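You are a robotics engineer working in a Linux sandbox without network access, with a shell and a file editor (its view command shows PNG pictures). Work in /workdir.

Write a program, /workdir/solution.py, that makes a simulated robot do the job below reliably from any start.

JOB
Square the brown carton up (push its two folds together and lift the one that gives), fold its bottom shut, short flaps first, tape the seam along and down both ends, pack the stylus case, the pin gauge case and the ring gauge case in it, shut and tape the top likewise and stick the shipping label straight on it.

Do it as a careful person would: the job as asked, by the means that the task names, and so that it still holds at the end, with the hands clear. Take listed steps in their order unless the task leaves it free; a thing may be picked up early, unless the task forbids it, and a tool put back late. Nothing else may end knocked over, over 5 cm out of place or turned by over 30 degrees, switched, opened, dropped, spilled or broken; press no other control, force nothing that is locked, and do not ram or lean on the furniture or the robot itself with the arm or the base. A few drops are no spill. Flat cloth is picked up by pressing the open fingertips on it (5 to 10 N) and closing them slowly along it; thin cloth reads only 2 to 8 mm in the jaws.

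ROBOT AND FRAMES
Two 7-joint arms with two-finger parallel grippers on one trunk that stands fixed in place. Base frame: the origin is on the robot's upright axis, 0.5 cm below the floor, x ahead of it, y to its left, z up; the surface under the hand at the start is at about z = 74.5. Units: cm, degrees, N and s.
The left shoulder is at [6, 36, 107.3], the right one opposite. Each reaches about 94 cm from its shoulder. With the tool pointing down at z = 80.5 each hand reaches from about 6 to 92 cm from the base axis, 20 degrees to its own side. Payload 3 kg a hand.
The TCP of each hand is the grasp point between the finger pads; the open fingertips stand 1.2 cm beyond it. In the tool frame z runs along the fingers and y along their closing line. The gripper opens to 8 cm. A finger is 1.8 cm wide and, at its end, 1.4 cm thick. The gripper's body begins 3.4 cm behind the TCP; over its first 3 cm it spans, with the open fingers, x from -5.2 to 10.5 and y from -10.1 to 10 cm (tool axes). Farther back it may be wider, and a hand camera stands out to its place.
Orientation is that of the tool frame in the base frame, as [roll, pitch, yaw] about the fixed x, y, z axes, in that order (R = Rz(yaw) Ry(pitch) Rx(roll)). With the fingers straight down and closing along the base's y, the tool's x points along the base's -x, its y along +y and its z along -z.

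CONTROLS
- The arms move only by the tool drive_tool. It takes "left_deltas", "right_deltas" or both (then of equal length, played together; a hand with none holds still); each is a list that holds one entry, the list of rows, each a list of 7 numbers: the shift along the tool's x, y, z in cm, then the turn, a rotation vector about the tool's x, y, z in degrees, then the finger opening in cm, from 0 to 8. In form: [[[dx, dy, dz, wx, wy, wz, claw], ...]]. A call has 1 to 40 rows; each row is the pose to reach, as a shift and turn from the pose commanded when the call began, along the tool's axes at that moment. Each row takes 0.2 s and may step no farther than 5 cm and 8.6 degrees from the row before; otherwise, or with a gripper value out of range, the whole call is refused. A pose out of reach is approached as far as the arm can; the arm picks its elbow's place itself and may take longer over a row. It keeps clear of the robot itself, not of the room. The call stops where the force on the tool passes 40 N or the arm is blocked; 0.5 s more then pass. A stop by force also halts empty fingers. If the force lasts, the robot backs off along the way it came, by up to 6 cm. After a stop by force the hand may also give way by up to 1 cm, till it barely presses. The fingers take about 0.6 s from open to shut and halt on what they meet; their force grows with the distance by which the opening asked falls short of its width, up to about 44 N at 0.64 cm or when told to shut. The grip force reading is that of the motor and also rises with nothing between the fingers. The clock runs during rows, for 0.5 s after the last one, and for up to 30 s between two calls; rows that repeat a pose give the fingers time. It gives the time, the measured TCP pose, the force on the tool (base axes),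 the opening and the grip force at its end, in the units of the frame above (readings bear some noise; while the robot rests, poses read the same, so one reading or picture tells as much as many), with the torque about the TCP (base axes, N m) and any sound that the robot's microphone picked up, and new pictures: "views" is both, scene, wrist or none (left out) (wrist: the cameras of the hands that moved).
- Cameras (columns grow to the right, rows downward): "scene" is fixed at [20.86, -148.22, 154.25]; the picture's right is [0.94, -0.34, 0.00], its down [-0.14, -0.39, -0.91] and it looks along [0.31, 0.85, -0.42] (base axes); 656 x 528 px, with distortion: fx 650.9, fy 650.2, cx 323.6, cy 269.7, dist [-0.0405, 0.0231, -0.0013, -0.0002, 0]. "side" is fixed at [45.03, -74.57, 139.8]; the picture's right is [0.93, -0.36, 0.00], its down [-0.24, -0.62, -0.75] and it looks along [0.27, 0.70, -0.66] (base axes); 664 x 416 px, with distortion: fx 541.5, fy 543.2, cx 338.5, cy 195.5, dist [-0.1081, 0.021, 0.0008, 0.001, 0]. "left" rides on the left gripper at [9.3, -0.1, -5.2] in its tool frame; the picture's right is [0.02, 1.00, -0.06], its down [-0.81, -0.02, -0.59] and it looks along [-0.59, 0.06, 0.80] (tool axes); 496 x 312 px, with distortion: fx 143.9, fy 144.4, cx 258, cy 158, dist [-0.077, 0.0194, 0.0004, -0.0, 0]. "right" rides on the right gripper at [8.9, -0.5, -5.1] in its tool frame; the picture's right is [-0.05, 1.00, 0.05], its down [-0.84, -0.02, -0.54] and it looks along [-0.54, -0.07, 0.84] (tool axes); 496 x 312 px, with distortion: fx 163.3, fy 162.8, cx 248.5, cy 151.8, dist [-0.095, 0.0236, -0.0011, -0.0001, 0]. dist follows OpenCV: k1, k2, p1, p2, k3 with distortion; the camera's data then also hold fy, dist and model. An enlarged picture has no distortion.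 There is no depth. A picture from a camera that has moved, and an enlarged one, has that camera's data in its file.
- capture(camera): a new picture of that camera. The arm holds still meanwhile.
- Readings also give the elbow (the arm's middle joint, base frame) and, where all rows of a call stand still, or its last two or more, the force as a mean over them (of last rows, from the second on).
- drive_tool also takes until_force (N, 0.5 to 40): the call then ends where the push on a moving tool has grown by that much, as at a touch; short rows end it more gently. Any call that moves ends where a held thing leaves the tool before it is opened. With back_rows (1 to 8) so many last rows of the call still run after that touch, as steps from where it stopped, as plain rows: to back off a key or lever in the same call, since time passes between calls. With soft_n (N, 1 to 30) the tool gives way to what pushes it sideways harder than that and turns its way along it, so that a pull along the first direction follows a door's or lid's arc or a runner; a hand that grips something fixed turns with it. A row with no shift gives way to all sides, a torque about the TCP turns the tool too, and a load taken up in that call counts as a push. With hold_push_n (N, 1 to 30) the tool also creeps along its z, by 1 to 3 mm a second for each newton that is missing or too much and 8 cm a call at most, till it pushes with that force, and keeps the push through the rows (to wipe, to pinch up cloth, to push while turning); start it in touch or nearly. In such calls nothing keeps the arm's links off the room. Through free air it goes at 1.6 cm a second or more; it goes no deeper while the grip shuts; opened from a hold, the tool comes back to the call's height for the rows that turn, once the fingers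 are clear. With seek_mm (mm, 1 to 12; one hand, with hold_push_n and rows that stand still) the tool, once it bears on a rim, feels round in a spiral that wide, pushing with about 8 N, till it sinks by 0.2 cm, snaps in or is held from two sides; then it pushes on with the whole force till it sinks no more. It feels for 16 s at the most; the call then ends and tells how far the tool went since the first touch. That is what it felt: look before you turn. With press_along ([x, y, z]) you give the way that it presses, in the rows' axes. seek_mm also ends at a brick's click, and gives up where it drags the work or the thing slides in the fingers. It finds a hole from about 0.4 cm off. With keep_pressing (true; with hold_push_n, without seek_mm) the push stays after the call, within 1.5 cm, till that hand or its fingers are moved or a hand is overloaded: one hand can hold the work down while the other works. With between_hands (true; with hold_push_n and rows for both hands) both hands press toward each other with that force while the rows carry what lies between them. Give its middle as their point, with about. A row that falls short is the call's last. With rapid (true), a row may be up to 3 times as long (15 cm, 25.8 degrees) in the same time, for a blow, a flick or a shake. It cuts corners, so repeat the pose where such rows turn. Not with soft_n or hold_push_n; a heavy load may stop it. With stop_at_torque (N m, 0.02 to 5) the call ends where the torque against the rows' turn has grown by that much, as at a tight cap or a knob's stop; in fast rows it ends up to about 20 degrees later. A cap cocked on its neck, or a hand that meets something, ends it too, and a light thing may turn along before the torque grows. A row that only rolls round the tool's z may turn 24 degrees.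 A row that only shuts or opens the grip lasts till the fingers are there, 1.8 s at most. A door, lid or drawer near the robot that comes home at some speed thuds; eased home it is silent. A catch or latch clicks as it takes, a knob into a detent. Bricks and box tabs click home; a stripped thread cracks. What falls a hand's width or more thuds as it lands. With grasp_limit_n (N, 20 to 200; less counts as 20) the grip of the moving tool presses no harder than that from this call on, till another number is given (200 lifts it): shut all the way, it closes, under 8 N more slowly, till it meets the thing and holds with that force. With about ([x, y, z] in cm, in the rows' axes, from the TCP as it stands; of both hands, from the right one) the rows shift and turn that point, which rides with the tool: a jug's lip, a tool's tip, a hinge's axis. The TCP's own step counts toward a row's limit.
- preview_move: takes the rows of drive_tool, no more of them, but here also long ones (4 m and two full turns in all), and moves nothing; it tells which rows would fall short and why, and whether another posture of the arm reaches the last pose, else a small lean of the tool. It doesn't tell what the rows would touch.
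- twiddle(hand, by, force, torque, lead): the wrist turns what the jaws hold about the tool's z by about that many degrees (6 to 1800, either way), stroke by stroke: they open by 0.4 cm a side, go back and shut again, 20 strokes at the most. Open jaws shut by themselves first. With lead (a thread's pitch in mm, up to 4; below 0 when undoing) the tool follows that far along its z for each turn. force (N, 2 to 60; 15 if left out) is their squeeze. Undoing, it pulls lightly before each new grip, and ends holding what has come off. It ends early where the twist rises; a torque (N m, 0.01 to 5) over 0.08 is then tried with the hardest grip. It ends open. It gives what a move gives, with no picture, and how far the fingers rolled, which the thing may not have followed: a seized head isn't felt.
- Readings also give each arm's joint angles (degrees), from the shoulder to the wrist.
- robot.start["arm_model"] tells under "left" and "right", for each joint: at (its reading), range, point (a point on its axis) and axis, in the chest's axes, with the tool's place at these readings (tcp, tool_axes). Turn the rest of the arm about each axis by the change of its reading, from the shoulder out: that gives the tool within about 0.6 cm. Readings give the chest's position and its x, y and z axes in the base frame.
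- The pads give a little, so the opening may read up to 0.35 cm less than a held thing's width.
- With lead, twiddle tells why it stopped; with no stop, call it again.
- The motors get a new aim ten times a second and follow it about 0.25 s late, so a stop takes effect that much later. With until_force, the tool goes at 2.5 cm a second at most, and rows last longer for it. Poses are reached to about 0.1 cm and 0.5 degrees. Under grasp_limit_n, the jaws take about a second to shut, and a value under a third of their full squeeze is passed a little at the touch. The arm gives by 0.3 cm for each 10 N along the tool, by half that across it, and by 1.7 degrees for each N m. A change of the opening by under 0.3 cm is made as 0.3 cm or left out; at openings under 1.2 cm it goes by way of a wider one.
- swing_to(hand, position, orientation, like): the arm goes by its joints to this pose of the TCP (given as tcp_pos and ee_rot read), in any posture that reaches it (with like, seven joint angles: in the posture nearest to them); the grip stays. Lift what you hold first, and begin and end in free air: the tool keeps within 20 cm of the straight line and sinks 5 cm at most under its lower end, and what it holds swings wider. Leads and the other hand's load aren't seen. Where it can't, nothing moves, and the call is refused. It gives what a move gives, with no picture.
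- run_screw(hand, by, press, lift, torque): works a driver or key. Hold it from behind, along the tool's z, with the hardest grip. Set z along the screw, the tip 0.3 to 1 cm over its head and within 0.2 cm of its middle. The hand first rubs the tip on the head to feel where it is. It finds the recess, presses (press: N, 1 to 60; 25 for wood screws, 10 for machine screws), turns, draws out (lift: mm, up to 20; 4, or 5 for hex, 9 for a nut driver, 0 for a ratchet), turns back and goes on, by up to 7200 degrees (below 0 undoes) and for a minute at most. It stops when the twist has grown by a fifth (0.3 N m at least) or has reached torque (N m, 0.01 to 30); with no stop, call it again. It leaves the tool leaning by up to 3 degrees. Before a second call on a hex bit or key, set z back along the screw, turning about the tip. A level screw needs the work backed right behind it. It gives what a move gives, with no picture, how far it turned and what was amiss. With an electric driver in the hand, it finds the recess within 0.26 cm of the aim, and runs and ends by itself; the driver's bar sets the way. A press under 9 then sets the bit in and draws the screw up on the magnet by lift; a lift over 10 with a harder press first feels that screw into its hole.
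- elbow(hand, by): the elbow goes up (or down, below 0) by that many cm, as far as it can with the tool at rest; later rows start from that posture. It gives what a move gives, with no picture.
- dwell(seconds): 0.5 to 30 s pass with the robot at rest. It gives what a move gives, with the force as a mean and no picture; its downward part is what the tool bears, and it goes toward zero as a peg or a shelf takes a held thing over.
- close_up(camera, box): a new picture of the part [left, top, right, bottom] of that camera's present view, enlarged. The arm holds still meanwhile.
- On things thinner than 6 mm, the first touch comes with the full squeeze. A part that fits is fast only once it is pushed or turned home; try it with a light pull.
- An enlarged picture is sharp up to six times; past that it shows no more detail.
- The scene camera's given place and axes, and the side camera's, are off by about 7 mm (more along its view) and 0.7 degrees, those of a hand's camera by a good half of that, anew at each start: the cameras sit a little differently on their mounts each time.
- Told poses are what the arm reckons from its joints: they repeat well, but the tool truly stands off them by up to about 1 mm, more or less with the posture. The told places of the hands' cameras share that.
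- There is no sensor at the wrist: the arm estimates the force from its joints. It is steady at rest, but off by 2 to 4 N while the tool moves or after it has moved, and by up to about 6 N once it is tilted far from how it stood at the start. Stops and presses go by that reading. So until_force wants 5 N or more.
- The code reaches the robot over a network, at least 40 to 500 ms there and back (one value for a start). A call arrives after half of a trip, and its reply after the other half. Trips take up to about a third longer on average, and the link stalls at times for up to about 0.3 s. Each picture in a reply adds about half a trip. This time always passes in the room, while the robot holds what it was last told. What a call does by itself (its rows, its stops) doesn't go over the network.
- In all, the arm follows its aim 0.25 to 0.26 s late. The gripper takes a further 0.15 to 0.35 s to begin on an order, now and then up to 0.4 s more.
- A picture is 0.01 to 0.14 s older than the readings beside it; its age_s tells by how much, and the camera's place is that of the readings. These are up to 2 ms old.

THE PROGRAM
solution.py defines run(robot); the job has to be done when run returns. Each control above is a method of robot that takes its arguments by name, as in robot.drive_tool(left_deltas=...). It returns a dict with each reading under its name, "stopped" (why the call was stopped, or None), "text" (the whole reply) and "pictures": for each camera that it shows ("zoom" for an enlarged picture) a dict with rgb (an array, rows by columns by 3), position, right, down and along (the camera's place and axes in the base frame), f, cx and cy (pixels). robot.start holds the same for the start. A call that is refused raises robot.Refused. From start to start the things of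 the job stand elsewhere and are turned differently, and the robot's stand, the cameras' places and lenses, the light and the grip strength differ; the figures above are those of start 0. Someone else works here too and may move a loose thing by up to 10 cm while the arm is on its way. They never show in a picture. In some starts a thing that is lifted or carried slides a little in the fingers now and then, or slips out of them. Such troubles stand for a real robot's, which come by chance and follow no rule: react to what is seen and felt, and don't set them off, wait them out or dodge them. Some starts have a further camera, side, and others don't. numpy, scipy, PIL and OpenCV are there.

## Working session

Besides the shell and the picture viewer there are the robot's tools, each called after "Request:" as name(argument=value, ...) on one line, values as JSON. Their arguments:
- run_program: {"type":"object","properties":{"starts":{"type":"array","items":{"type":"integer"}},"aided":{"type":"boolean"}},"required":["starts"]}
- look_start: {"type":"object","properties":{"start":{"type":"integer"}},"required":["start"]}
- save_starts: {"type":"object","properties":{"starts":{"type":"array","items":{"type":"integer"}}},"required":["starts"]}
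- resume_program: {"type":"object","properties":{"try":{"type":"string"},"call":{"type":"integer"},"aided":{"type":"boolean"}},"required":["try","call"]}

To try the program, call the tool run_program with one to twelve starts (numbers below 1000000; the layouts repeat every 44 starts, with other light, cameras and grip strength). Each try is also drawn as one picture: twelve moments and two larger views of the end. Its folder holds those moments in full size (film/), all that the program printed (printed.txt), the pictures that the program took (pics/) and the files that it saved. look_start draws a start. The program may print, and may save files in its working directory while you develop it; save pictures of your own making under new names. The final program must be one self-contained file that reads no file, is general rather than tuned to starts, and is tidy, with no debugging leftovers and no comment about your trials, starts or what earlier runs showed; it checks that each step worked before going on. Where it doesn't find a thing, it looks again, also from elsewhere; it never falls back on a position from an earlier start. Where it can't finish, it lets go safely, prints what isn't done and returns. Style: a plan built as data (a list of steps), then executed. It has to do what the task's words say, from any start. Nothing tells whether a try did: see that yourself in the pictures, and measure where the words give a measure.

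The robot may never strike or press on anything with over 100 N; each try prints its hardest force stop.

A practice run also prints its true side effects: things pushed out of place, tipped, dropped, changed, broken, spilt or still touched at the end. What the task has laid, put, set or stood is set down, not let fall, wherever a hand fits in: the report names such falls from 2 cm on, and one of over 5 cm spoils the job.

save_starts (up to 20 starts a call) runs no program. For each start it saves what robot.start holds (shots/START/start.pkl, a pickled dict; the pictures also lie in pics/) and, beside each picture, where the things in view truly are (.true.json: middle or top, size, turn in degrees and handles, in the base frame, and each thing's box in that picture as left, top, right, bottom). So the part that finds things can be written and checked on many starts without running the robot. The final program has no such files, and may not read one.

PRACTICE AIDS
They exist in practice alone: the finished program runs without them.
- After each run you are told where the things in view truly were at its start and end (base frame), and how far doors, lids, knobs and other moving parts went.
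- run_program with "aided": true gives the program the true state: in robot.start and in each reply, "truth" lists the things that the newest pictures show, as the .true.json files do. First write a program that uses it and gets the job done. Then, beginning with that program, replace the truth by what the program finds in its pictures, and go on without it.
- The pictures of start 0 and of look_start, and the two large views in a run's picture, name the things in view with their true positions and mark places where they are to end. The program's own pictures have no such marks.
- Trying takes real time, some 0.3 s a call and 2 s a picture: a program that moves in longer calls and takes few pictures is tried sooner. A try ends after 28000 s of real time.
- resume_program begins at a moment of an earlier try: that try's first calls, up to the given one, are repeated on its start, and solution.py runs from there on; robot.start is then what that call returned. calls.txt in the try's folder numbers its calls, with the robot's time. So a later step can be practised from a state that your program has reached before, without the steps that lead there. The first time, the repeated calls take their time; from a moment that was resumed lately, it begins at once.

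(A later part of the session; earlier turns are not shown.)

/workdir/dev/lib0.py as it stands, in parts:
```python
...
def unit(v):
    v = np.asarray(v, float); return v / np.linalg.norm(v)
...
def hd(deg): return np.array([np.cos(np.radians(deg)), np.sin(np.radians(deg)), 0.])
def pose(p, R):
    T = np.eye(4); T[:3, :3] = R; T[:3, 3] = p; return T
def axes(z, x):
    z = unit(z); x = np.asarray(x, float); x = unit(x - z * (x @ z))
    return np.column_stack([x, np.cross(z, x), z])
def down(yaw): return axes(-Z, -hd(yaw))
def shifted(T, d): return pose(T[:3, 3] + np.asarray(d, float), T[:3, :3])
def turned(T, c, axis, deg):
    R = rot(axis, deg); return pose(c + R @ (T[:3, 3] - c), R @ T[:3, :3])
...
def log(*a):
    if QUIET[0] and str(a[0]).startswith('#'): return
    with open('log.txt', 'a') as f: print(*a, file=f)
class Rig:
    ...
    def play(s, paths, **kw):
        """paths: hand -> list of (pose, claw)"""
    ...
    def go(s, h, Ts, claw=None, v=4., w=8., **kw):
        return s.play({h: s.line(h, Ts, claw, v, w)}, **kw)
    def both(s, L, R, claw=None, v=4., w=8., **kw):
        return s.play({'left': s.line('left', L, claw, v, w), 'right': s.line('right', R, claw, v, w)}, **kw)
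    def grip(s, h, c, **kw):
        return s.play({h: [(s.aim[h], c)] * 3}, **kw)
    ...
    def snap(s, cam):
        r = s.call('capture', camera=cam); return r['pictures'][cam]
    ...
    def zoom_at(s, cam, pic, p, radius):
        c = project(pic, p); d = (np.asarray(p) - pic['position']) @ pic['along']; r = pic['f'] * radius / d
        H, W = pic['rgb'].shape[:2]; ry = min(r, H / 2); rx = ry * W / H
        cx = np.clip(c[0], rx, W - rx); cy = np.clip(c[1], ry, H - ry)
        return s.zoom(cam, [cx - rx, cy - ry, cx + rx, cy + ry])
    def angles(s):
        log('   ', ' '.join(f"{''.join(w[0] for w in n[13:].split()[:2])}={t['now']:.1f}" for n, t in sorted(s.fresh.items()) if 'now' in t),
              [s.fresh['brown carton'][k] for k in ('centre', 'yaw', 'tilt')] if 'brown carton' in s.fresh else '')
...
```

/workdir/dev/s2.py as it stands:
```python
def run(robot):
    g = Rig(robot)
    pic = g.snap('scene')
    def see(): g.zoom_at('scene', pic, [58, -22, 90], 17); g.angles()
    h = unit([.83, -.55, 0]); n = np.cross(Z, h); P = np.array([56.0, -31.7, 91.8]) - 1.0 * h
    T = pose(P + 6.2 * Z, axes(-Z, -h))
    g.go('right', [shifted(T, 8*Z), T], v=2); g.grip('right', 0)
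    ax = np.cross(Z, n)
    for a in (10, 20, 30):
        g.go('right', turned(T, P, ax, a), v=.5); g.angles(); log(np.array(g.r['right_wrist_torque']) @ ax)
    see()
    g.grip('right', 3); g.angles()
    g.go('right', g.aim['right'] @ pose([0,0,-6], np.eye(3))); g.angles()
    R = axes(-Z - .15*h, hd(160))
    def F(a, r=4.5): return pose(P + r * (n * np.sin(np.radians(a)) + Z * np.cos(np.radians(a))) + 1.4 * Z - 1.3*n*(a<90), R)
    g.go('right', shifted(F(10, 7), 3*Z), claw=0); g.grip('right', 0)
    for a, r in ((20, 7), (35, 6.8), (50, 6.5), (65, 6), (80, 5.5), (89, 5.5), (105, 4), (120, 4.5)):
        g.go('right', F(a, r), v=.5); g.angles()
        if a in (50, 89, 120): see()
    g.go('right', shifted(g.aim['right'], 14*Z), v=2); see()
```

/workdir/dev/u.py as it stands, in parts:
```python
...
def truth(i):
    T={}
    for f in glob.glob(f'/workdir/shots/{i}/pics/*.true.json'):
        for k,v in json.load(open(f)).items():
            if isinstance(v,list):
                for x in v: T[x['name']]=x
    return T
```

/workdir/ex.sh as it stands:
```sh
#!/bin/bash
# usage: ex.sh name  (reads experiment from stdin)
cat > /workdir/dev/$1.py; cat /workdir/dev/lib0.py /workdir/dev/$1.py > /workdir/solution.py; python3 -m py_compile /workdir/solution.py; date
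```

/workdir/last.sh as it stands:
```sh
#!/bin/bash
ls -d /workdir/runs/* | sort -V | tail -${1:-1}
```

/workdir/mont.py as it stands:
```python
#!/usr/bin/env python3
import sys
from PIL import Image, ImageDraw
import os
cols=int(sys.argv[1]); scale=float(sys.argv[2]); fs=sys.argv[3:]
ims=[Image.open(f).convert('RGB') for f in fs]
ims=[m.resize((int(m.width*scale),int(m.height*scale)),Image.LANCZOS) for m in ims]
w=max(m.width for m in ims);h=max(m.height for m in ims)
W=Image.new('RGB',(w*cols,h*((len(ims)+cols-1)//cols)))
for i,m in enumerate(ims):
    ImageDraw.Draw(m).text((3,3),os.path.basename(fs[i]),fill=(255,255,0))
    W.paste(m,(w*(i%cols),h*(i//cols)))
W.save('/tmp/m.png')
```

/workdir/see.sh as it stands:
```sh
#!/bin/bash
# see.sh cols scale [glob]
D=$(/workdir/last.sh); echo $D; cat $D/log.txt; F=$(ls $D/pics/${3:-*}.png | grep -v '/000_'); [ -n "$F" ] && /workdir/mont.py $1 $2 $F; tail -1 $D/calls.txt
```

Request:
resume_program(try="024_start2", call=58, aided=true)

```text
start 2: the program crashed; ended at 121 s after 19 calls; force stops 1, the hardest at 40 N; side effects: parcel right bottom is still touched; picture: runs/025_start2/film.png
truly, at the start (base frame, cm): brown carton middle [64.6, -13.0, 75.0], turned -87.0 degrees; stylus case middle [64.8, 15.0, 76.2], turned -15.0 degrees; brown carton inside top [60.2, -13.2, 82.4], turned -87.0 degrees; pin gauge case middle [62.2, 3.1, 76.4], turned -134.0 degrees; ring gauge case middle [76.2, 5.6, 76.5], turned -95.0 degrees; shipping label middle [86.7, 12.5, 82.4], turned -100.0 degrees; brown carton back bottom flap middle [56.6, -27.9, 75.9], turned to 0.0 degrees (shut 90.0, open 0.0); brown carton right bottom flap middle [57.2, -30.5, 75.3], turned to -0.0 degrees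 (shut 90.0, open 0.0); brown carton back wall middle [65.3, -27.4, 75.9], turned to 178.0 degrees (shut 90.0, open 0.0); brown carton right wall middle [65.5, -30.1, 75.3], turned to 2.0 degrees (shut 90.0, open 0.0); brown carton front bottom flap middle [55.9, -13.5, 75.0], turned to 0.0 degrees (shut 90.0, open 0.0); brown carton left bottom flap middle [56.1, -10.8, 75.7], turned to 0.0 degrees (shut 90.0, open 0.0); brown carton back top flap middle [74.0, -27.0, 75.9], turned to 0.0 degrees (shut 90.0, open 0.0); brown carton right top flap middle [73.8, -29.6, 75.3], turned to -0.0 degrees (shut 90.0, open 0.0); brown carton left wall middle [64.5, -10.4, 75.7], turned to 2.0 degrees (shut 90.0, open 0.0); brown carton front top flap middle [73.3, -12.6, 75.0], turned to 0.0 degrees (shut 90.0, open 0.0)
truly, at the end (base frame, cm): brown carton middle [55.3, -13.6, 87.2], turned -100.0 degrees; stylus case middle [64.8, 15.0, 76.2], turned -15.0 degrees; brown carton inside top [62.6, -15.0, 91.6], turned -100.0 degrees; pin gauge case middle [62.2, 3.1, 76.4], turned -134.0 degrees; ring gauge case middle [76.2, 5.6, 76.5], turned -95.0 degrees; shipping label middle [86.7, 12.5, 82.4], turned -100.0 degrees; brown carton right bottom flap middle [60.5, -26.0, 95.4], turned to 15.0 degrees (shut 90.0, open 0.0); brown carton right wall middle [60.1, -26.8, 87.2], turned to 73.1 degrees (shut 90.0, open 0.0); brown carton back bottom flap middle [68.6, -20.3, 95.9], turned to -1.9 degrees (shut 90.0, open 0.0); brown carton front bottom flap middle [55.3, -13.6, 95.9], turned to 0.0 degrees (shut 90.0, open 0.0); brown carton back wall middle [68.5, -20.3, 87.2], turned to 106.9 degrees (shut 90.0, open 0.0); brown carton right top flap middle [60.0, -26.8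, 78.9], turned to -0.0 degrees (shut 90.0, open 0.0); brown carton back top flap middle [68.4, -20.3, 78.5], turned to 1.4 degrees (shut 90.0, open 0.0); brown carton left bottom flap middle [63.7, -7.1, 95.5], turned to -0.0 degrees (shut 90.0, open 0.0); brown carton front top flap middle [55.2, -13.6, 78.5], turned to -1.0 degrees (shut 90.0, open 0.0); brown carton left wall middle [63.7, -7.1, 87.2], turned to 73.1 degrees (shut 90.0, open 0.0)
truly, parts that move: brown carton back bottom flap turns from 90 (shut) to 0 (open) degrees: 0 at the start, -7 to 0 on the way, -1.9 at the end; brown carton right bottom flap turns from 90 (shut) to 0 (open) degrees: -0 at the start, -4.1 to 28.4 on the way, 15 at the end; brown carton back wall turns from 90 (shut) to 0 (open) degrees: 178 at the start, 106.9 to 178 on the way, 106.9 at the end; brown carton right wall turns from 90 (shut) to 0 (open) degrees: 2 at the start, 2 to 73.1 on the way, 73.1 at the end; brown carton front bottom flap turns from 90 (shut) to 0 (open) degrees: 0 at the start, 0 to 0 on the way, 0 at the end; brown carton left bottom flap turns from 90 (shut) to 0 (open) degrees: 0 at the start, 0 to 0 on the way, -0 at the end; brown carton back top flap turns from 90 (shut) to 0 (open) degrees: 0 at the start, 0 to 2.9 on the way, 1.4 at the end; brown carton right top flap turns from 90 (shut) to 0 (open) degrees: -0 at the start, -0 to -0 on the way, -0 at the end
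Traceback (most recent call last):
  File "solution.py", line 134, in run
    g.go('right', F(a, r), v=.5); g.angles()
    ~~~~^^^^^^^^^^^^^^^^^^^^^^^^
  File "solution.py", line 84, in go
    return s.play({h: s.line(h, Ts, claw, v, w)}, **kw)
           ~~~~~~^^^^^^^^^^^^^^^^^^^^^^^^^^^^^^^^^^^^^^
  File "solution.py", line 73, in play
    s.snap('scene'); raise RuntimeError(r['stopped'])
                     ^^^^^^^^^^^^^^^^^^^^^^^^^^^^^^^^
RuntimeError: stopped in row 2 (right hand): the force on the tool passed its limit at 40 N (the readings are from after the stop); the commanded pose is now the measured one
```

```bash
cd /workdir && ./see.sh 3 .6 '*zoom'
```

```text
/workdir/runs/025_start2
#2 t=97.3 r:[ 55.18 -31.19  98.04] e=0.06,0.3 F=[-1.2  2.6  0.9] g=3.01 
#3 t=99.1 r:[ 55.19 -31.2   97.99] e=0.06,0.3 F=[-1.1  2.6  0.6] g=0.32 
#4 t=100.5 r:[ 55.72 -30.26  97.94] e=0.05,0.3 F=[-1.8  1.1  0.5] g=0.32 
    bb=-0.5 bt=1.4 bw=108.3 fb=0.0 ft=0.1 lb=-0.0 lw=71.7 rb=9.3 rt=-0.0 rw=71.7 [[52.4, -17.9, 87.2], -105.0, 90]
0.09440682591584007
#5 t=101.8 r:[ 56.34 -29.4   97.7 ] e=0.08,0.3 F=[-2.1  1.2  2.9] g=0.32 
    bb=-3.6 bt=1.4 bw=108.3 fb=0.0 ft=0.0 lb=-0.0 lw=71.7 rb=18.6 rt=-0.0 rw=71.7 [[52.5, -17.9, 87.2], -105.0, 90]
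0.01104760728802384
#6 t=103.2 r:[ 56.9  -28.57  97.25] e=0.08,0.7 F=[-2.3 -0.3  4.1] g=0.32 
    bb=-7.0 bt=1.4 bw=107.8 fb=0.0 ft=0.0 lb=-0.0 lw=72.2 rb=28.3 rt=-0.0 rw=72.2 [[52.5, -17.9, 87.2], -105.0, 90]
-0.3079269449552826
    bb=-7.0 bt=1.4 bw=107.8 fb=0.0 ft=0.0 lb=-0.0 lw=72.2 rb=28.4 rt=-0.0 rw=72.2 [[52.5, -17.9, 87.2], -105.0, 90]
#8 t=105.5 r:[ 56.89 -28.55  97.15] e=0.03,0.4 F=[-2.4  1.1  0.8] g=3.04 
    bb=-1.1 bt=1.4 bw=107.2 fb=0.0 ft=0.0 lb=-0.0 lw=72.8 rb=10.7 rt=-0.0 rw=72.8 [[53.1, -16.9, 87.2], -104.0, 90]
#9 t=106.7 r:[ 58.47 -26.01 102.39] e=0.09,0.3 F=[-1.7  1.4  0.5] g=3.04 
    bb=-1.1 bt=1.4 bw=107.2 fb=0.0 ft=0.0 lb=-0.0 lw=72.8 rb=10.7 rt=-0.0 rw=72.8 [[53.1, -16.9, 87.2], -104.0, 90]
#10 t=108.5 r:[ 55.16 -31.29 103.13] e=0.09,0.3 F=[-0.3  2.   0.9] g=0.0 
#11 t=109.8 r:[ 55.17 -31.25 103.12] e=0.07,0.4 F=[-0.4  1.9  0.9] g=0.0 
#12 t=112.2 r:[ 55.8  -30.25  99.73] e=0.06,0.4 F=[ 0.4  1.5 -0.1] g=0.0 
    bb=-1.1 bt=1.4 bw=107.2 fb=0.0 ft=0.0 lb=-0.0 lw=72.8 rb=10.8 rt=-0.0 rw=72.8 [[53.1, -16.9, 87.2], -104.0, 90]
#13 t=113.8 r:[ 56.62 -29.    98.73] e=0.05,0.4 F=[0.3 0.8 0. ] g=0.0 
    bb=-1.1 bt=1.4 bw=107.1 fb=0.0 ft=0.0 lb=-0.0 lw=72.9 rb=12.3 rt=-0.0 rw=72.9 [[53.7, -15.8, 87.2], -103.0, 90]
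#14 t=115.3 r:[ 57.19 -28.07  97.36] e=0.02,0.3 F=[-1.3  0.1  0.5] g=0.0 
    bb=-1.2 bt=1.4 bw=107.0 fb=0.0 ft=0.0 lb=-0.0 lw=73.0 rb=12.7 rt=-0.0 rw=73.0 [[54.3, -14.7, 87.2], -102.0, 90]
    bb=-1.2 bt=1.4 bw=107.0 fb=0.0 ft=0.0 lb=-0.0 lw=73.0 rb=12.7 rt=-0.0 rw=73.0 [[54.3, -14.7, 87.2], -102.0, 90]
#16 t=117.3 r:[ 57.47 -27.71  95.7 ] e=0.04,0.3 F=[-1.2  1.4  1. ] g=0.0 
    bb=-1.5 bt=1.6 bw=107.1 fb=0.0 ft=-0.8 lb=-0.0 lw=72.9 rb=12.8 rt=-0.0 rw=72.9 [[54.8, -14.0, 87.2], -101.0, 90]
#17 t=118.8 r:[ 57.77 -27.64  95.47] e=1.36,1.5 F=[-1.4  1.9 26.5] g=0.0 
    bb=-3.0 bt=2.9 bw=107.0 fb=0.0 ft=-2.0 lb=-0.0 lw=73.0 rb=18.3 rt=-0.0 rw=73.0 [[54.9, -14.3, 87.4], -101.0, 90]
#18 t=120.4 r:[ 58.12 -27.67  95.51] e=2.30,2.6 F=[-0.6  1.7  3.9] g=0.0 stopped in row 2 (right hand): the force on the tool passed its limit at 40 N (the readings are from after the stop); the commanded pose is now the measured one
77 120.7 s capture
```

View /tmp/m.png

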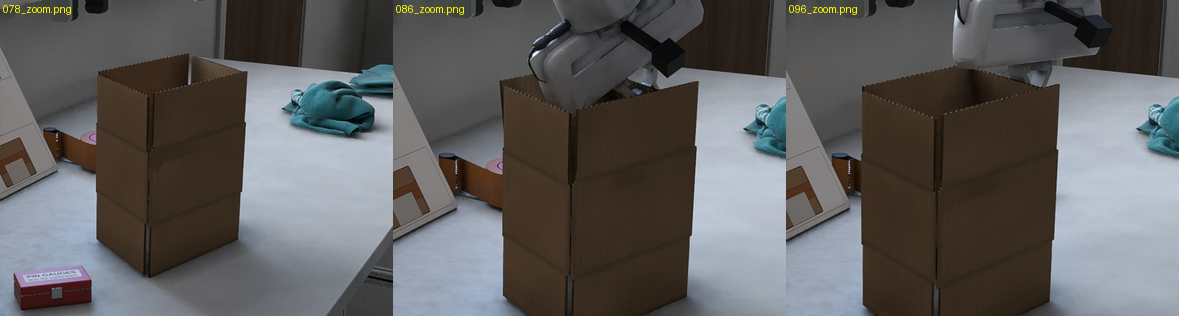

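```bash
cd /workdir && cat >> dev/lib0.py <<'E'
def sd(a): return np.sin(np.radians(a))
def cd(a): return np.cos(np.radians(a))
TIPX = np.array([[.6, 0, 1.2], [-.6, 0, 1.2], [.9, 0, .9], [-.9, 0, .9]])
def reach(R, n): return (TIPX @ R.T @ n).max()
E
./ex.sh s2 <<'E'
def run(robot):
    g = Rig(robot)
    pic = g.snap('scene')
    def see(): g.zoom_at('scene', pic, [54, -16, 90], 15); g.angles()
    h = unit([.83, -.55, 0]); n = np.cross(Z, h); P = np.array([56.0, -31.7, 91.8])
    T = pose(P + 6.2 * Z, axes(-Z, -h))
    g.go('right', [shifted(T, 8*Z), T], v=2); g.grip('right', 0)
    O0 = np.array([58.55, -22, 91.8]); O = np.array([54, -16, 91.8])
    T = shifted(turned(T, O0, Z, 25), O - O0)
    g.go('right', T, v=1); g.grip('right', 3); g.go('right', shifted(T, 6*Z)); g.angles()
    L = 19.7
    def F(n, a, off=0, r=2.2, lean=65):
        R = axes(n * sd(lean) - Z * cd(lean), Z); m = n * cd(a) - Z * sd(a)
        return pose(O - n * L / 2 + r * (n * sd(a) + Z * cd(a)) - m * (.2 + off + reach(R, m)), R)
    def FF(a, off=0, **kw): g.both(F(-Y, a, off), F(Y, a, off), claw=6, **kw)
    g.both(shifted(F(-Y, 0, 4), 10*Z), shifted(F(Y, 0, 4), 10*Z), claw=6)
    FF(0, 4); FF(0, 2.5); FF(0, 0, v=.4); see()
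    for a in (15, 30, 45, 60, 75, 90, 100, 110, 120):
        FF(a, v=.3); g.angles()
        if a in (45, 90, 120): see()
    for a in (100, 90, 75, 60):
        FF(a, v=.3); g.angles()
    g.both(shifted(g.aim['left'], 5*Y+3*Z), shifted(g.aim['right'], -5*Y+3*Z), v=1); see()
E
```

```text
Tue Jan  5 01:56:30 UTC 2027
```

Request:
resume_program(try="024_start2", call=58, aided=true)

```text
start 2: the program ran to its end; ended at 134 s after 29 calls; force stops 0; side effects: none; picture: runs/026_start2/film.png
truly, at the start (base frame, cm): brown carton middle [64.6, -13.0, 75.0], turned -87.0 degrees; stylus case middle [64.8, 15.0, 76.2], turned -15.0 degrees; brown carton inside top [60.2, -13.2, 82.4], turned -87.0 degrees; pin gauge case middle [62.2, 3.1, 76.4], turned -134.0 degrees; ring gauge case middle [76.2, 5.6, 76.5], turned -95.0 degrees; shipping label middle [86.7, 12.5, 82.4], turned -100.0 degrees; brown carton back bottom flap middle [56.6, -27.9, 75.9], turned to 0.0 degrees (shut 90.0, open 0.0); brown carton right bottom flap middle [57.2, -30.5, 75.3], turned to -0.0 degrees (shut 90.0, open 0.0); brown carton back wall middle [65.3, -27.4, 75.9], turned to 178.0 degrees (shut 90.0, open 0.0); brown carton right wall middle [65.5, -30.1, 75.3], turned to 2.0 degrees (shut 90.0, open 0.0); brown carton front bottom flap middle [55.9, -13.5, 75.0], turned to 0.0 degrees (shut 90.0, open 0.0); brown carton left bottom flap middle [56.1, -10.8, 75.7], turned to 0.0 degrees (shut 90.0, open 0.0); brown carton back top flap middle [74.0, -27.0, 75.9], turned to 0.0 degrees (shut 90.0, open 0.0); brown carton right top flap middle [73.8, -29.6, 75.3], turned to -0.0 degrees (shut 90.0, open 0.0); brown carton left wall middle [64.5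, -10.4, 75.7], turned to 2.0 degrees (shut 90.0, open 0.0); brown carton front top flap middle [73.3, -12.6, 75.0], turned to 0.0 degrees (shut 90.0, open 0.0)
truly, at the end (base frame, cm): brown carton middle [47.8, -15.7, 87.2], turned -87.0 degrees; stylus case middle [64.8, 15.0, 76.2], turned -15.0 degrees; brown carton inside top [55.2, -15.3, 91.6], turned -87.0 degrees; pin gauge case middle [62.2, 3.1, 76.4], turned -134.0 degrees; ring gauge case middle [76.2, 5.6, 76.5], turned -95.0 degrees; shipping label middle [86.7, 12.5, 82.4], turned -100.0 degrees; brown carton left bottom flap middle [54.7, -8.8, 93.7], turned to 59.2 degrees (shut 90.0, open 0.0); brown carton right bottom flap middle [55.7, -22.5, 93.6], turned to 60.6 degrees (shut 90.0, open 0.0); brown carton left wall middle [54.7, -5.7, 87.2], turned to 87.2 degrees (shut 90.0, open 0.0); brown carton right wall middle [55.8, -25.7, 87.2], turned to 87.2 degrees (shut 90.0, open 0.0); brown carton front bottom flap middle [47.7, -15.8, 95.9], turned to -1.5 degrees (shut 90.0, open 0.0); brown carton back bottom flap middle [62.7, -15.6, 95.9], turned to -1.3 degrees (shut 90.0, open 0.0); brown carton left top flap middle [54.7, -5.7, 78.9], turned to -0.0 degrees (shut 90.0, open 0.0); brown carton right top flap middle [55.7, -25.7, 78.9], turned to -0.0 degrees (shut 90.0, open 0.0); brown carton back wall middle [62.6, -15.6, 87.2], turned to 92.8 degrees (shut 90.0, open 0.0); brown carton front top flap middle [47.9, -15.7, 78.5], turned to 1.0 degrees (shut 90.0, open 0.0)
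truly, parts that move: brown carton back bottom flap turns from 90 (shut) to 0 (open) degrees: 0 at the start, -1.5 to 0 on the way, -1.3 at the end; brown carton right bottom flap turns from 90 (shut) to 0 (open) degrees: -0 at the start, -0.1 to 112.8 on the way, 60.6 at the end; brown carton back wall turns from 90 (shut) to 0 (open) degrees: 178 at the start, 92.7 to 178 on the way, 92.8 at the end; brown carton right wall turns from 90 (shut) to 0 (open) degrees: 2 at the start, 2 to 87.3 on the way, 87.2 at the end; brown carton front bottom flap turns from 90 (shut) to 0 (open) degrees: 0 at the start, -1.7 to 0 on the way, -1.5 at the end; brown carton left bottom flap turns from 90 (shut) to 0 (open) degrees: 0 at the start, 0 to 112 on the way, 59.2 at the end; brown carton back top flap turns from 90 (shut) to 0 (open) degrees: 0 at the start, 0 to 1.5 on the way, 1.1 at the end; brown carton right top flap turns from 90 (shut) to 0 (open) degrees: -0 at the start, -0 to -0 on the way, -0 at the end
```

```bash
cd /workdir && ./see.sh 3 .6 '*zoom'
```

```text
/workdir/runs/026_start2
#2 t=97.3 r:[ 55.97 -31.74  98.01] e=0.05,0.3 F=[-1.1  2.4  1.4] g=3.01 
#3 t=99.1 r:[ 55.97 -31.75  98.  ] e=0.06,0.3 F=[-1.2  3.   0.8] g=0.32 
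#4 t=101.1 r:[ 55.74 -25.89  98.01] e=0.05,0.5 F=[-1.1  0.3  0.6] g=0.32 
#5 t=103.0 r:[ 55.74 -25.9   98.01] e=0.06,0.5 F=[-0.7  0.4  0. ] g=3.04 
#6 t=104.2 r:[ 55.78 -25.88 103.91] e=0.09,0.5 F=[-1.8  2.6 -1.9] g=3.04 
    bb=0.0 bt=1.1 bw=99.9 fb=0.0 ft=0.3 lb=-0.0 lw=80.1 rb=0.2 rt=-0.0 rw=80.1 [[48.1, -14.9, 87.2], -88.0, 90]
#7 t=108.5 l:[ 53.95  -0.46 104.03] e=0.16,0.4 F=[-0.5  1.6  0.4] g=6.0 r:[ 54.   -31.44 103.98] e=0.05,0.4 F=[1.9 2.7 0.9] g=6.03 
#8 t=110.0 l:[54.01 -0.48 93.93] e=0.15,0.4 F=[-1.5  0.4  0.2] g=6.0 r:[ 54.   -31.44  93.95] e=0.07,0.4 F=[1.8 1.4 0.2] g=6.03 
#9 t=111.0 l:[53.99 -1.97 93.99] e=0.14,0.4 F=[-1.7  0.8  0.9] g=6.0 r:[ 54.03 -29.96  93.99] e=0.08,0.4 F=[2.7 2.6 0.1] g=6.03 
#10 t=113.1 l:[53.99 -4.37 94.  ] e=0.24,0.4 F=[-0.4  4.1  0.5] g=6.0 r:[ 54.01 -27.52  93.96] e=0.14,0.3 F=[1.1 1.5 1.1] g=6.03 
    bb=0.0 bw=93.2 fb=0.0 ft=0.3 lb=2.7 lt=-0.0 lw=86.8 rb=2.5 rt=-0.0 rw=86.8 [[47.8, -15.9, 87.2], -87.0, 90]
#12 t=114.9 l:[54.06 -4.89 94.37] e=0.40,0.4 F=[-0.4  8.8  1.2] g=6.0 r:[ 54.03 -27.09  94.35] e=0.38,0.4 F=[ 2.1 -2.9  0.9] g=6.03 
    bb=0.0 bw=93.3 fb=0.0 ft=0.3 lb=12.1 lt=-0.0 lw=86.7 rb=10.7 rt=-0.0 rw=86.7 [[47.8, -16.0, 87.2], -87.0, 90]
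#13 t=116.2 l:[54.03 -5.59 94.57] e=0.43,0.3 F=[-0.3  8.3  3.5] g=6.0 r:[ 54.02 -26.42  94.59] e=0.45,0.4 F=[ 1.4 -4.8  1.7] g=6.03 
    bb=0.0 bw=93.3 fb=0.0 ft=0.3 lb=23.5 lt=-0.0 lw=86.7 rb=21.8 rt=-0.0 rw=86.7 [[47.8, -16.0, 87.2], -87.0, 90]
#14 t=117.6 l:[54.16 -5.78 94.53] e=0.86,0.7 F=[-2.5 17.1  3.5] g=6.0 r:[ 54.11 -26.23  94.51] e=0.86,0.7 F=[  2.3 -12.7  -1. ] g=6.03 
    bb=0.0 bw=93.4 fb=0.0 ft=-0.1 lb=26.7 lt=-0.0 lw=86.6 rb=26.2 rt=-0.0 rw=86.6 [[47.9, -16.0, 87.2], -87.0, 90]
    bb=0.0 bw=93.4 fb=0.0 ft=-0.1 lb=26.7 lt=-0.0 lw=86.6 rb=26.3 rt=-0.0 rw=86.6 [[47.9, -16.0, 87.2], -87.0, 90]
#16 t=119.3 l:[54.18 -6.37 94.36] e=0.95,0.8 F=[-3.1 16.9  4.3] g=6.0 r:[ 54.11 -25.73  94.37] e=1.04,0.9 F=[  1.8 -16.1   1.2] g=6.03 
    bb=0.0 bw=93.5 fb=-0.1 ft=0.1 lb=51.0 lt=-0.0 lw=86.5 rb=45.0 rt=-0.0 rw=86.5 [[47.9, -15.9, 87.2], -87.0, 90]
#17 t=120.7 l:[54.16 -7.18 94.13] e=0.81,0.6 F=[-3.  13.8  7.9] g=6.0 r:[ 54.1  -24.84  94.13] e=0.82,0.7 F=[  0.8 -11.3   7.7] g=6.03 
    bb=-1.3 bw=93.4 fb=-1.7 ft=0.3 lb=68.8 lt=-0.0 lw=86.6 rb=66.2 rt=-0.0 rw=86.6 [[47.9, -15.9, 87.2], -87.0, 90]
#18 t=122.1 l:[53.98 -8.27 93.56] e=0.37,0.3 F=[-1.9  1.8  7.2] g=6.0 r:[ 54.   -23.7   93.52] e=0.33,0.4 F=[1.1 1.5 8.4] g=6.03 
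    bb=-1.5 bw=92.7 fb=-1.5 ft=0.2 lb=85.7 lt=-0.0 lw=87.3 rb=85.7 rt=-0.0 rw=87.3 [[47.9, -15.7, 87.2], -87.0, 90]
    bb=-1.5 bw=92.7 fb=-1.5 ft=0.2 lb=85.8 lt=-0.0 lw=87.3 rb=85.7 rt=-0.0 rw=87.3 [[47.9, -15.7, 87.2], -87.0, 90]
#20 t=123.6 l:[53.94 -8.46 92.96] e=0.28,0.2 F=[-1.2  0.4  5.5] g=6.0 r:[ 54.01 -23.47  92.96] e=0.26,0.5 F=[2.3 3.  5. ] g=6.03 
    bb=-1.5 bw=92.7 fb=-1.5 ft=0.4 lb=95.7 lt=-0.0 lw=87.3 rb=96.8 rt=-0.0 rw=87.3 [[47.9, -15.7, 87.2], -87.0, 90]
#21 t=124.8 l:[53.87 -8.57 92.4 ] e=0.28,0.3 F=[-1.4 -0.3  5.2] g=6.0 r:[ 53.97 -23.4   92.33] e=0.18,0.5 F=[2.  3.9 5.2] g=6.03 
    bb=-1.3 bw=92.8 fb=-1.5 ft=0.9 lb=104.3 lt=-0.0 lw=87.2 rb=107.7 rt=-0.0 rw=87.2 [[47.8, -15.7, 87.2], -87.0, 90]
#22 t=125.9 l:[53.91 -8.56 91.85] e=0.28,0.1 F=[-1.9 -0.4  6.9] g=6.0 r:[ 54.04 -23.35  92.04] e=0.47,0.3 F=[ 2.   6.3 12.8] g=6.03 
    bb=-1.3 bw=92.8 fb=-1.5 ft=0.7 lb=112.0 lt=-0.0 lw=87.2 rb=112.7 rt=-0.0 rw=87.2 [[47.8, -15.7, 87.2], -87.0, 90]
    bb=-1.3 bw=92.8 fb=-1.5 ft=0.7 lb=112.0 lt=-0.0 lw=87.2 rb=112.8 rt=-0.0 rw=87.2 [[47.8, -15.7, 87.2], -87.0, 90]
#24 t=127.9 l:[53.98 -8.43 92.74] e=0.12,0.2 F=[-2.2  0.5  2.8] g=6.0 r:[ 53.95 -23.49  92.79] e=0.11,0.4 F=[2.  3.1 3. ] g=6.03 
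    bb=-1.3 bw=92.7 fb=-1.5 ft=1.0 lb=99.4 lt=-0.0 lw=87.3 rb=100.1 rt=-0.0 rw=87.3 [[47.8, -15.7, 87.2], -87.0, 90]
#25 t=129.0 l:[53.97 -8.21 93.22] e=0.15,0.2 F=[-1.9  0.1  3.5] g=6.0 r:[ 53.98 -23.64  93.27] e=0.08,0.4 F=[2.3 2.5 1.9] g=6.03 
    bb=-1.3 bw=92.7 fb=-1.5 ft=1.0 lb=91.7 lt=-0.0 lw=87.3 rb=91.6 rt=-0.0 rw=87.3 [[47.8, -15.7, 87.2], -87.0, 90]
#26 t=130.4 l:[53.94 -7.74 93.78] e=0.17,0.2 F=[-0.8  0.6  2.6] g=6.0 r:[ 53.94 -24.21  93.82] e=0.13,0.4 F=[1.6 2.6 1.6] g=6.03 
    bb=-1.3 bw=92.7 fb=-1.5 ft=1.0 lb=81.2 lt=-0.0 lw=87.3 rb=78.1 rt=-0.0 rw=87.3 [[47.8, -15.7, 87.2], -87.0, 90]
#27 t=131.8 l:[53.94 -7.15 94.26] e=0.16,0.3 F=[-0.7  0.3  1.6] g=6.0 r:[ 53.96 -24.81  94.23] e=0.11,0.4 F=[ 1.7  2.7 -0.1] g=6.03 
    bb=-1.3 bw=92.7 fb=-1.5 ft=1.0 lb=67.3 lt=-0.0 lw=87.3 rb=63.2 rt=-0.0 rw=87.3 [[47.8, -15.8, 87.2], -87.0, 90]
#28 t=133.9 l:[53.92 -2.13 97.24] e=0.18,0.4 F=[-1.1  1.8  0.7] g=6.0 r:[ 54.03 -29.72  97.16] e=0.07,0.4 F=[1.9 3.7 0.1] g=6.03 
    bb=-1.3 bw=92.8 fb=-1.5 ft=1.0 lb=59.2 lt=-0.0 lw=87.2 rb=60.6 rt=-0.0 rw=87.2 [[47.8, -15.7, 87.2], -87.0, 90]
87 134.1 s close_up
```

View /tmp/m.png

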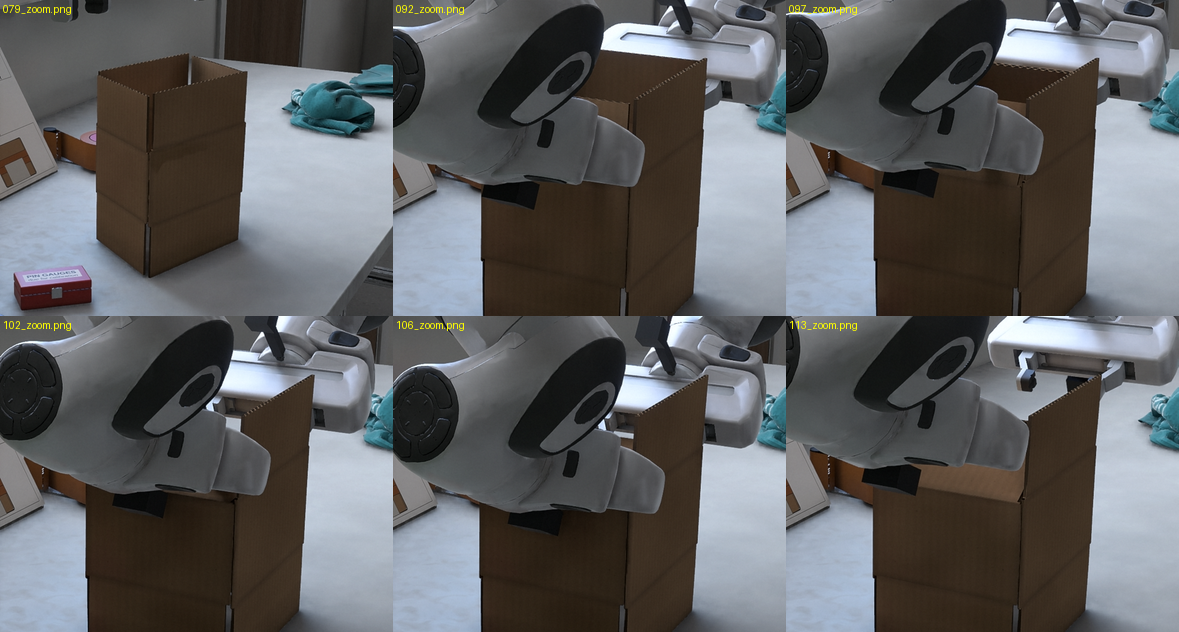

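```bash
cd /workdir
./ex.sh s3 <<'E'
def run(robot):
    g = Rig(robot)
    pic = g.snap('scene')
    def see(): g.zoom_at('scene', pic, [54, -16, 90], 15); g.angles()
    O = np.array([55.25, -15.7, 92.2]); W = 14.8
    g.both(pose([50, 20, 112], g.aim['left'][:3,:3]), shifted(g.aim['right'], 12*Z))
    T = pose([47.7, -15.8, 98.4], axes(-Z, hd(93)))
    g.go('right', [shifted(T, 6*Z), T], claw=3); g.grip('right', 0)
    T2 = turned(T, O, Z, 88)
    g.go('right', [shifted(turned(T, O, Z, a), Z) for a in (0, 30, 60, 88)] + [T2], v=1); g.grip('right', 3); g.go('right', shifted(T2, 6*Z)); g.angles()
    O[:2] = (np.array(g.truth['brown carton']['centre']) + g.truth['brown carton back wall']['centre'])[:2] / 2 if 'brown carton back wall' in g.fresh else O[:2]
    for n, t in g.fresh.items():
        if 'carton' in n and 'top' not in n: log(n, t.get('centre'), t.get('pivot'))
    def F(n, a, off=0, r=4, lean=65):
        R = axes(n * sd(lean) - Z * cd(lean), Z); m = n * cd(a) - Z * sd(a); t = n * sd(a) + Z * cd(a)
        return pose(O - n * W / 2 + (r - R @ [-.75, 0, 1.05] @ t) * t - m * (.2 + off + reach(R, m)), R)
    def FF(a, off=0, **kw): g.both(F(-Y, a, off), F(Y, a, off), claw=6, **kw)
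    g.both(shifted(F(-Y, 0, 4), 8*Z), shifted(F(Y, 0, 4), 8*Z), claw=6)
    FF(0, 2.5); FF(0, 0, v=.6); see()
    for a in (15, 30, 45, 60, 75, 90, 95, 100):
        FF(a, v=.5); g.angles()
        if a in (60, 100): see()
    for a in (85, 70, 50):
        FF(a, v=.5); g.angles()
    g.both(shifted(g.aim['left'], 5*Y+5*Z), shifted(g.aim['right'], -5*Y+5*Z), v=2); see()
    g.go('right', pose([65, -55, 110], down(0)), claw=5, views='wrist'); log(g.fresh.get('red tape gun'))
E
```

```text
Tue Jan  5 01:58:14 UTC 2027
```

Request:
resume_program(try="026_start2", call=87, aided=true)

```text
start 2: the program crashed; ended at 159 s after 14 calls; force stops 1, the hardest at 43 N; side effects: parcel back bottom is still touched; parcel front bottom is still touched; picture: runs/027_start2/film.png
truly, at the start (base frame, cm): brown carton middle [64.6, -13.0, 75.0], turned -87.0 degrees; stylus case middle [64.8, 15.0, 76.2], turned -15.0 degrees; brown carton inside top [60.2, -13.2, 82.4], turned -87.0 degrees; pin gauge case middle [62.2, 3.1, 76.4], turned -134.0 degrees; ring gauge case middle [76.2, 5.6, 76.5], turned -95.0 degrees; shipping label middle [86.7, 12.5, 82.4], turned -100.0 degrees; brown carton back bottom flap middle [56.6, -27.9, 75.9], turned to 0.0 degrees (shut 90.0, open 0.0); brown carton right bottom flap middle [57.2, -30.5, 75.3], turned to -0.0 degrees (shut 90.0, open 0.0); brown carton back wall middle [65.3, -27.4, 75.9], turned to 178.0 degrees (shut 90.0, open 0.0); brown carton right wall middle [65.5, -30.1, 75.3], turned to 2.0 degrees (shut 90.0, open 0.0); brown carton front bottom flap middle [55.9, -13.5, 75.0], turned to 0.0 degrees (shut 90.0, open 0.0); brown carton left bottom flap middle [56.1, -10.8, 75.7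], turned to 0.0 degrees (shut 90.0, open 0.0); brown carton back top flap middle [74.0, -27.0, 75.9], turned to 0.0 degrees (shut 90.0, open 0.0); brown carton right top flap middle [73.8, -29.6, 75.3], turned to -0.0 degrees (shut 90.0, open 0.0); brown carton left wall middle [64.5, -10.4, 75.7], turned to 2.0 degrees (shut 90.0, open 0.0); brown carton front top flap middle [73.3, -12.6, 75.0], turned to 0.0 degrees (shut 90.0, open 0.0)
truly, at the end (base frame, cm): brown carton middle [55.5, -23.2, 87.2], turned 0.0 degrees; stylus case middle [64.8, 15.0, 76.2], turned -15.0 degrees; brown carton inside top [55.5, -15.8, 91.6], turned 0.0 degrees; pin gauge case middle [62.2, 3.1, 76.4], turned -134.0 degrees; ring gauge case middle [76.2, 5.6, 76.5], turned -95.0 degrees; shipping label middle [86.7, 12.5, 82.4], turned -100.0 degrees; brown carton back bottom flap middle [55.5, -8.7, 95.9], turned to 5.3 degrees (shut 90.0, open 0.0); brown carton front bottom flap middle [55.5, -22.9, 95.9], turned to 5.2 degrees (shut 90.0, open 0.0); brown carton back wall middle [55.5, -8.4, 87.2], turned to 90.1 degrees (shut 90.0, open 0.0); brown carton right bottom flap middle [62.3, -15.8, 93.7], turned to 60.6 degrees (shut 90.0, open 0.0); brown carton left bottom flap middle [48.7, -15.8, 93.7], turned to 59.2 degrees (shut 90.0, open 0.0); brown carton right wall middle [65.5, -15.8, 87.2], turned to 89.9 degrees (shut 90.0, open 0.0); brown carton left wall middle [45.5, -15.8, 87.2], turned to 89.9 degrees (shut 90.0, open 0.0); brown carton back top flap middle [55.5, -8.5, 78.5], turned to 1.0 degrees (shut 90.0, open 0.0); brown carton front top flap middle [55.5, -23.1, 78.5], turned to 1.0 degrees (shut 90.0, open 0.0); brown carton right top flap middle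 [65.5, -15.8, 78.9], turned to -0.0 degrees (shut 90.0, open 0.0)
truly, parts that move: brown carton back bottom flap turns from 90 (shut) to 0 (open) degrees: 0 at the start, -1.5 to 5.5 on the way, 5.3 at the end; brown carton right bottom flap turns from 90 (shut) to 0 (open) degrees: -0 at the start, -0.1 to 112.8 on the way, 60.6 at the end; brown carton back wall turns from 90 (shut) to 0 (open) degrees: 178 at the start, 90.1 to 178 on the way, 90.1 at the end; brown carton right wall turns from 90 (shut) to 0 (open) degrees: 2 at the start, 2 to 89.9 on the way, 89.9 at the end; brown carton front bottom flap turns from 90 (shut) to 0 (open) degrees: 0 at the start, -1.7 to 5.5 on the way, 5.2 at the end; brown carton left bottom flap turns from 90 (shut) to 0 (open) degrees: 0 at the start, 0 to 112 on the way, 59.2 at the end; brown carton back top flap turns from 90 (shut) to 0 (open) degrees: 0 at the start, 0 to 1.5 on the way, 1 at the end; brown carton right top flap turns from 90 (shut) to 0 (open) degrees: -0 at the start, -0 to -0 on the way, -0 at the end
Traceback (most recent call last):
  File "solution.py", line 141, in run
    FF(a, v=.5); g.angles()
    ~~^^^^^^^^^
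  File "solution.py", line 137, in FF
    def FF(a, off=0, **kw): g.both(F(-Y, a, off), F(Y, a, off), claw=6, **kw)
                            ~~~~~~^^^^^^^^^^^^^^^^^^^^^^^^^^^^^^^^^^^^^^^^^^^
  File "solution.py", line 86, in both
    return s.play({'left': s.line('left', L, claw, v, w), 'right': s.line('right', R, claw, v, w)}, **kw)
           ~~~~~~^^^^^^^^^^^^^^^^^^^^^^^^^^^^^^^^^^^^^^^^^^^^^^^^^^^^^^^^^^^^^^^^^^^^^^^^^^^^^^^^^^^^^^^^
  File "solution.py", line 73, in play
    s.snap('scene'); raise RuntimeError(r['stopped'])
                     ^^^^^^^^^^^^^^^^^^^^^^^^^^^^^^^^
RuntimeError: stopped in row 3 (left hand): the force on the tool passed its limit at 43 N (the readings are from after the stop); the commanded pose is now the measured one
```

```bash
cd /workdir && ./see.sh 3 .6 '*_[zr]*'
```

```text
/workdir/runs/027_start2
#2 t=136.8 l:[ 50.06  19.92 112.06] e=0.12,0.2 F=[-1.1  0.6  0.1] g=6.0 r:[ 54.01 -29.78 109.15] e=0.08,0.0 F=[ 1.5  1.8 -0.7] g=6.03 
#3 t=139.8 r:[ 47.75 -15.74  98.52] e=0.14,0.4 F=[-0.7  1.1  0.9] g=3.04 
#4 t=141.6 r:[ 47.78 -15.77  98.4 ] e=0.09,0.3 F=[0.1 0.3 1.6] g=0.32 
#5 t=145.2 r:[ 55.11 -23.3   98.46] e=0.08,0.4 F=[ 0.5  1.2 -0.2] g=0.32 
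#6 t=147.1 r:[ 55.11 -23.27  98.37] e=0.04,0.1 F=[-0.8  1.2  0.4] g=3.04 
#7 t=148.3 r:[ 55.16 -23.24 104.48] e=0.11,0.1 F=[-0.5  0.4  0.6] g=3.04 
    bb=-1.3 bw=93.1 fb=-0.1 ft=1.0 lb=59.1 lt=-0.0 lw=86.9 rb=60.6 rt=-0.0 rw=86.9 [[55.1, -23.2, 87.2], 1.0, 90]
brown carton [55.1, -23.2, 87.2] None
brown carton inside None None
brown carton front bottom flap [55.1, -23.2, 95.9] [55.1, -23.2, 92.2]
brown carton left bottom flap [48.5, -16.1, 93.7] [45.3, -16.0, 91.8]
brown carton right bottom flap [62.2, -15.6, 93.7] [65.4, -15.7, 91.8]
brown carton back bottom flap [55.6, -8.4, 95.9] [55.6, -8.4, 92.2]
brown carton left wall [45.3, -16.0, 87.2] [45.7, -8.8, 87.2]
brown carton right wall [65.4, -15.7, 87.2] [64.9, -22.9, 87.2]
brown carton back wall [55.6, -8.4, 87.2] [65.4, -8.5, 87.2]
#8 t=151.9 l:[ 55.42  -2.89 105.33] e=0.08,0.2 F=[-2.2  0.1 -0.3] g=6.0 r:[ 55.43 -28.76 105.4 ] e=0.11,0.6 F=[1.2 3.7 0.1] g=6.03 
#9 t=153.2 l:[55.36 -4.38 97.37] e=0.05,0.2 F=[-0.5  0.7  1.3] g=6.0 r:[ 55.39 -27.24  97.33] e=0.04,0.4 F=[1.5 2.6 1. ] g=6.03 
#10 t=155.1 l:[55.41 -6.82 97.35] e=0.08,0.2 F=[-1.6  2.6  0.5] g=6.0 r:[ 55.45 -24.78  97.35] e=0.11,0.4 F=[1.6 0.8 0.4] g=6.03 
    bb=1.0 bt=0.9 bw=92.6 fb=1.0 ft=1.0 lb=59.1 lw=87.4 rb=60.6 rt=-0.0 rw=87.4 [[54.9, -23.2, 87.2], 0.0, 90]
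#12 t=156.9 l:[55.71 -7.32 97.42] e=0.99,0.3 F=[-1.9 20.4  1.7] g=6.0 r:[ 55.56 -24.32  97.49] e=0.99,0.4 F=[  1.7 -17.1   1.9] g=6.03 
    bb=5.5 bt=1.0 bw=90.1 fb=5.5 ft=1.0 lb=59.2 lw=89.9 rb=60.6 rt=-0.0 rw=89.9 [[55.5, -23.2, 87.2], 0.0, 90]
#13 t=158.4 l:[56.16 -7.22 97.09] e=2.40,0.3 F=[-1.7  5.4  1. ] g=6.0 r:[ 55.67 -24.42  97.28] e=2.34,0.4 F=[ 2.2 -1.  -0.6] g=6.03 stopped in row 3 (left hand): the force on the tool passed its limit at 43 N (the readings are from after the stop); the commanded pose is now the measured one
101 158.7 s capture
```

View /tmp/m.png

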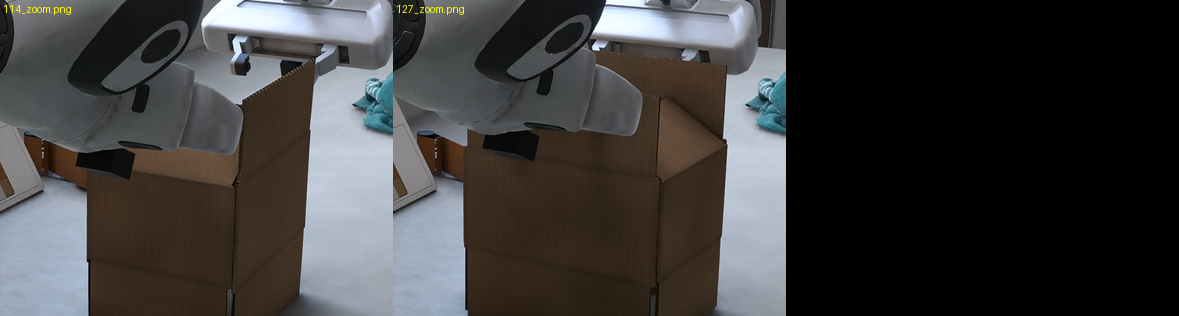

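```bash
cd /workdir
./ex.sh s4 <<'E'
def run(robot):
    g = Rig(robot)
    pic = g.snap('scene')
    def see(): g.zoom_at('scene', pic, [54, -16, 92], 15); g.angles()
    O = np.array([55.35, -15.8, 92.2]); W = 14.8
    def F(n, a, off=0, r=4, lean=70):
        R = axes(n * sd(lean) - Z * cd(lean), Z); m = n * cd(a) - Z * sd(a); t = n * sd(a) + Z * cd(a)
        return pose(O - n * W / 2 + (r - R @ [-.75, 0, 1.05] @ t) * t - m * (.2 + off + reach(R, m)), R)
    H = pose(O + 3 * Y + .7 * Z, axes(-Z, Y))
    g.both(shifted(H, 12*Z) @ pose([10,0,0], np.eye(3)), shifted(F(Y, 0, 4), 8*Z), claw=8)
    g.both(shifted(H, 12*Z), F(Y, 0, 1.5))
    g.go('left', shifted(H, 4.5*Z))
    g.play({'left': [(shifted(H, z*Z), c) for z, c in ((3.7,8),(3,7.5),(2.2,7.1),(1.4,6.7),(.7,6.4),(0,6.4))]}); see()
    for a in (0, 15, 30, 45, 60, 75, 90, 95):
        g.go('right', F(Y, a), v=.5); g.angles()
    see()
    g.go('left', shifted(H, 12*Z), v=2); see()
    g.go('left', [shifted(F(-Y, 0, 6), 8*Z), F(-Y, 0, 2)])
    for a in (0, 15, 30, 45, 60, 75, 90, 95):
        g.go('left', F(-Y, a), v=.5); g.angles()
    see()
    for a in (100, 85, 70, 50):
        g.both(F(-Y, a), F(Y, a), v=.5); g.angles()
    g.both(shifted(g.aim['left'], 5*Y+5*Z), shifted(g.aim['right'], -5*Y+5*Z), v=2); see()
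    g.go('right', pose([65, -55, 110], down(0)), claw=5, views='wrist'); log(g.fresh.get('red tape gun'))
E
```

```text
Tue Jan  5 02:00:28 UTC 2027
```

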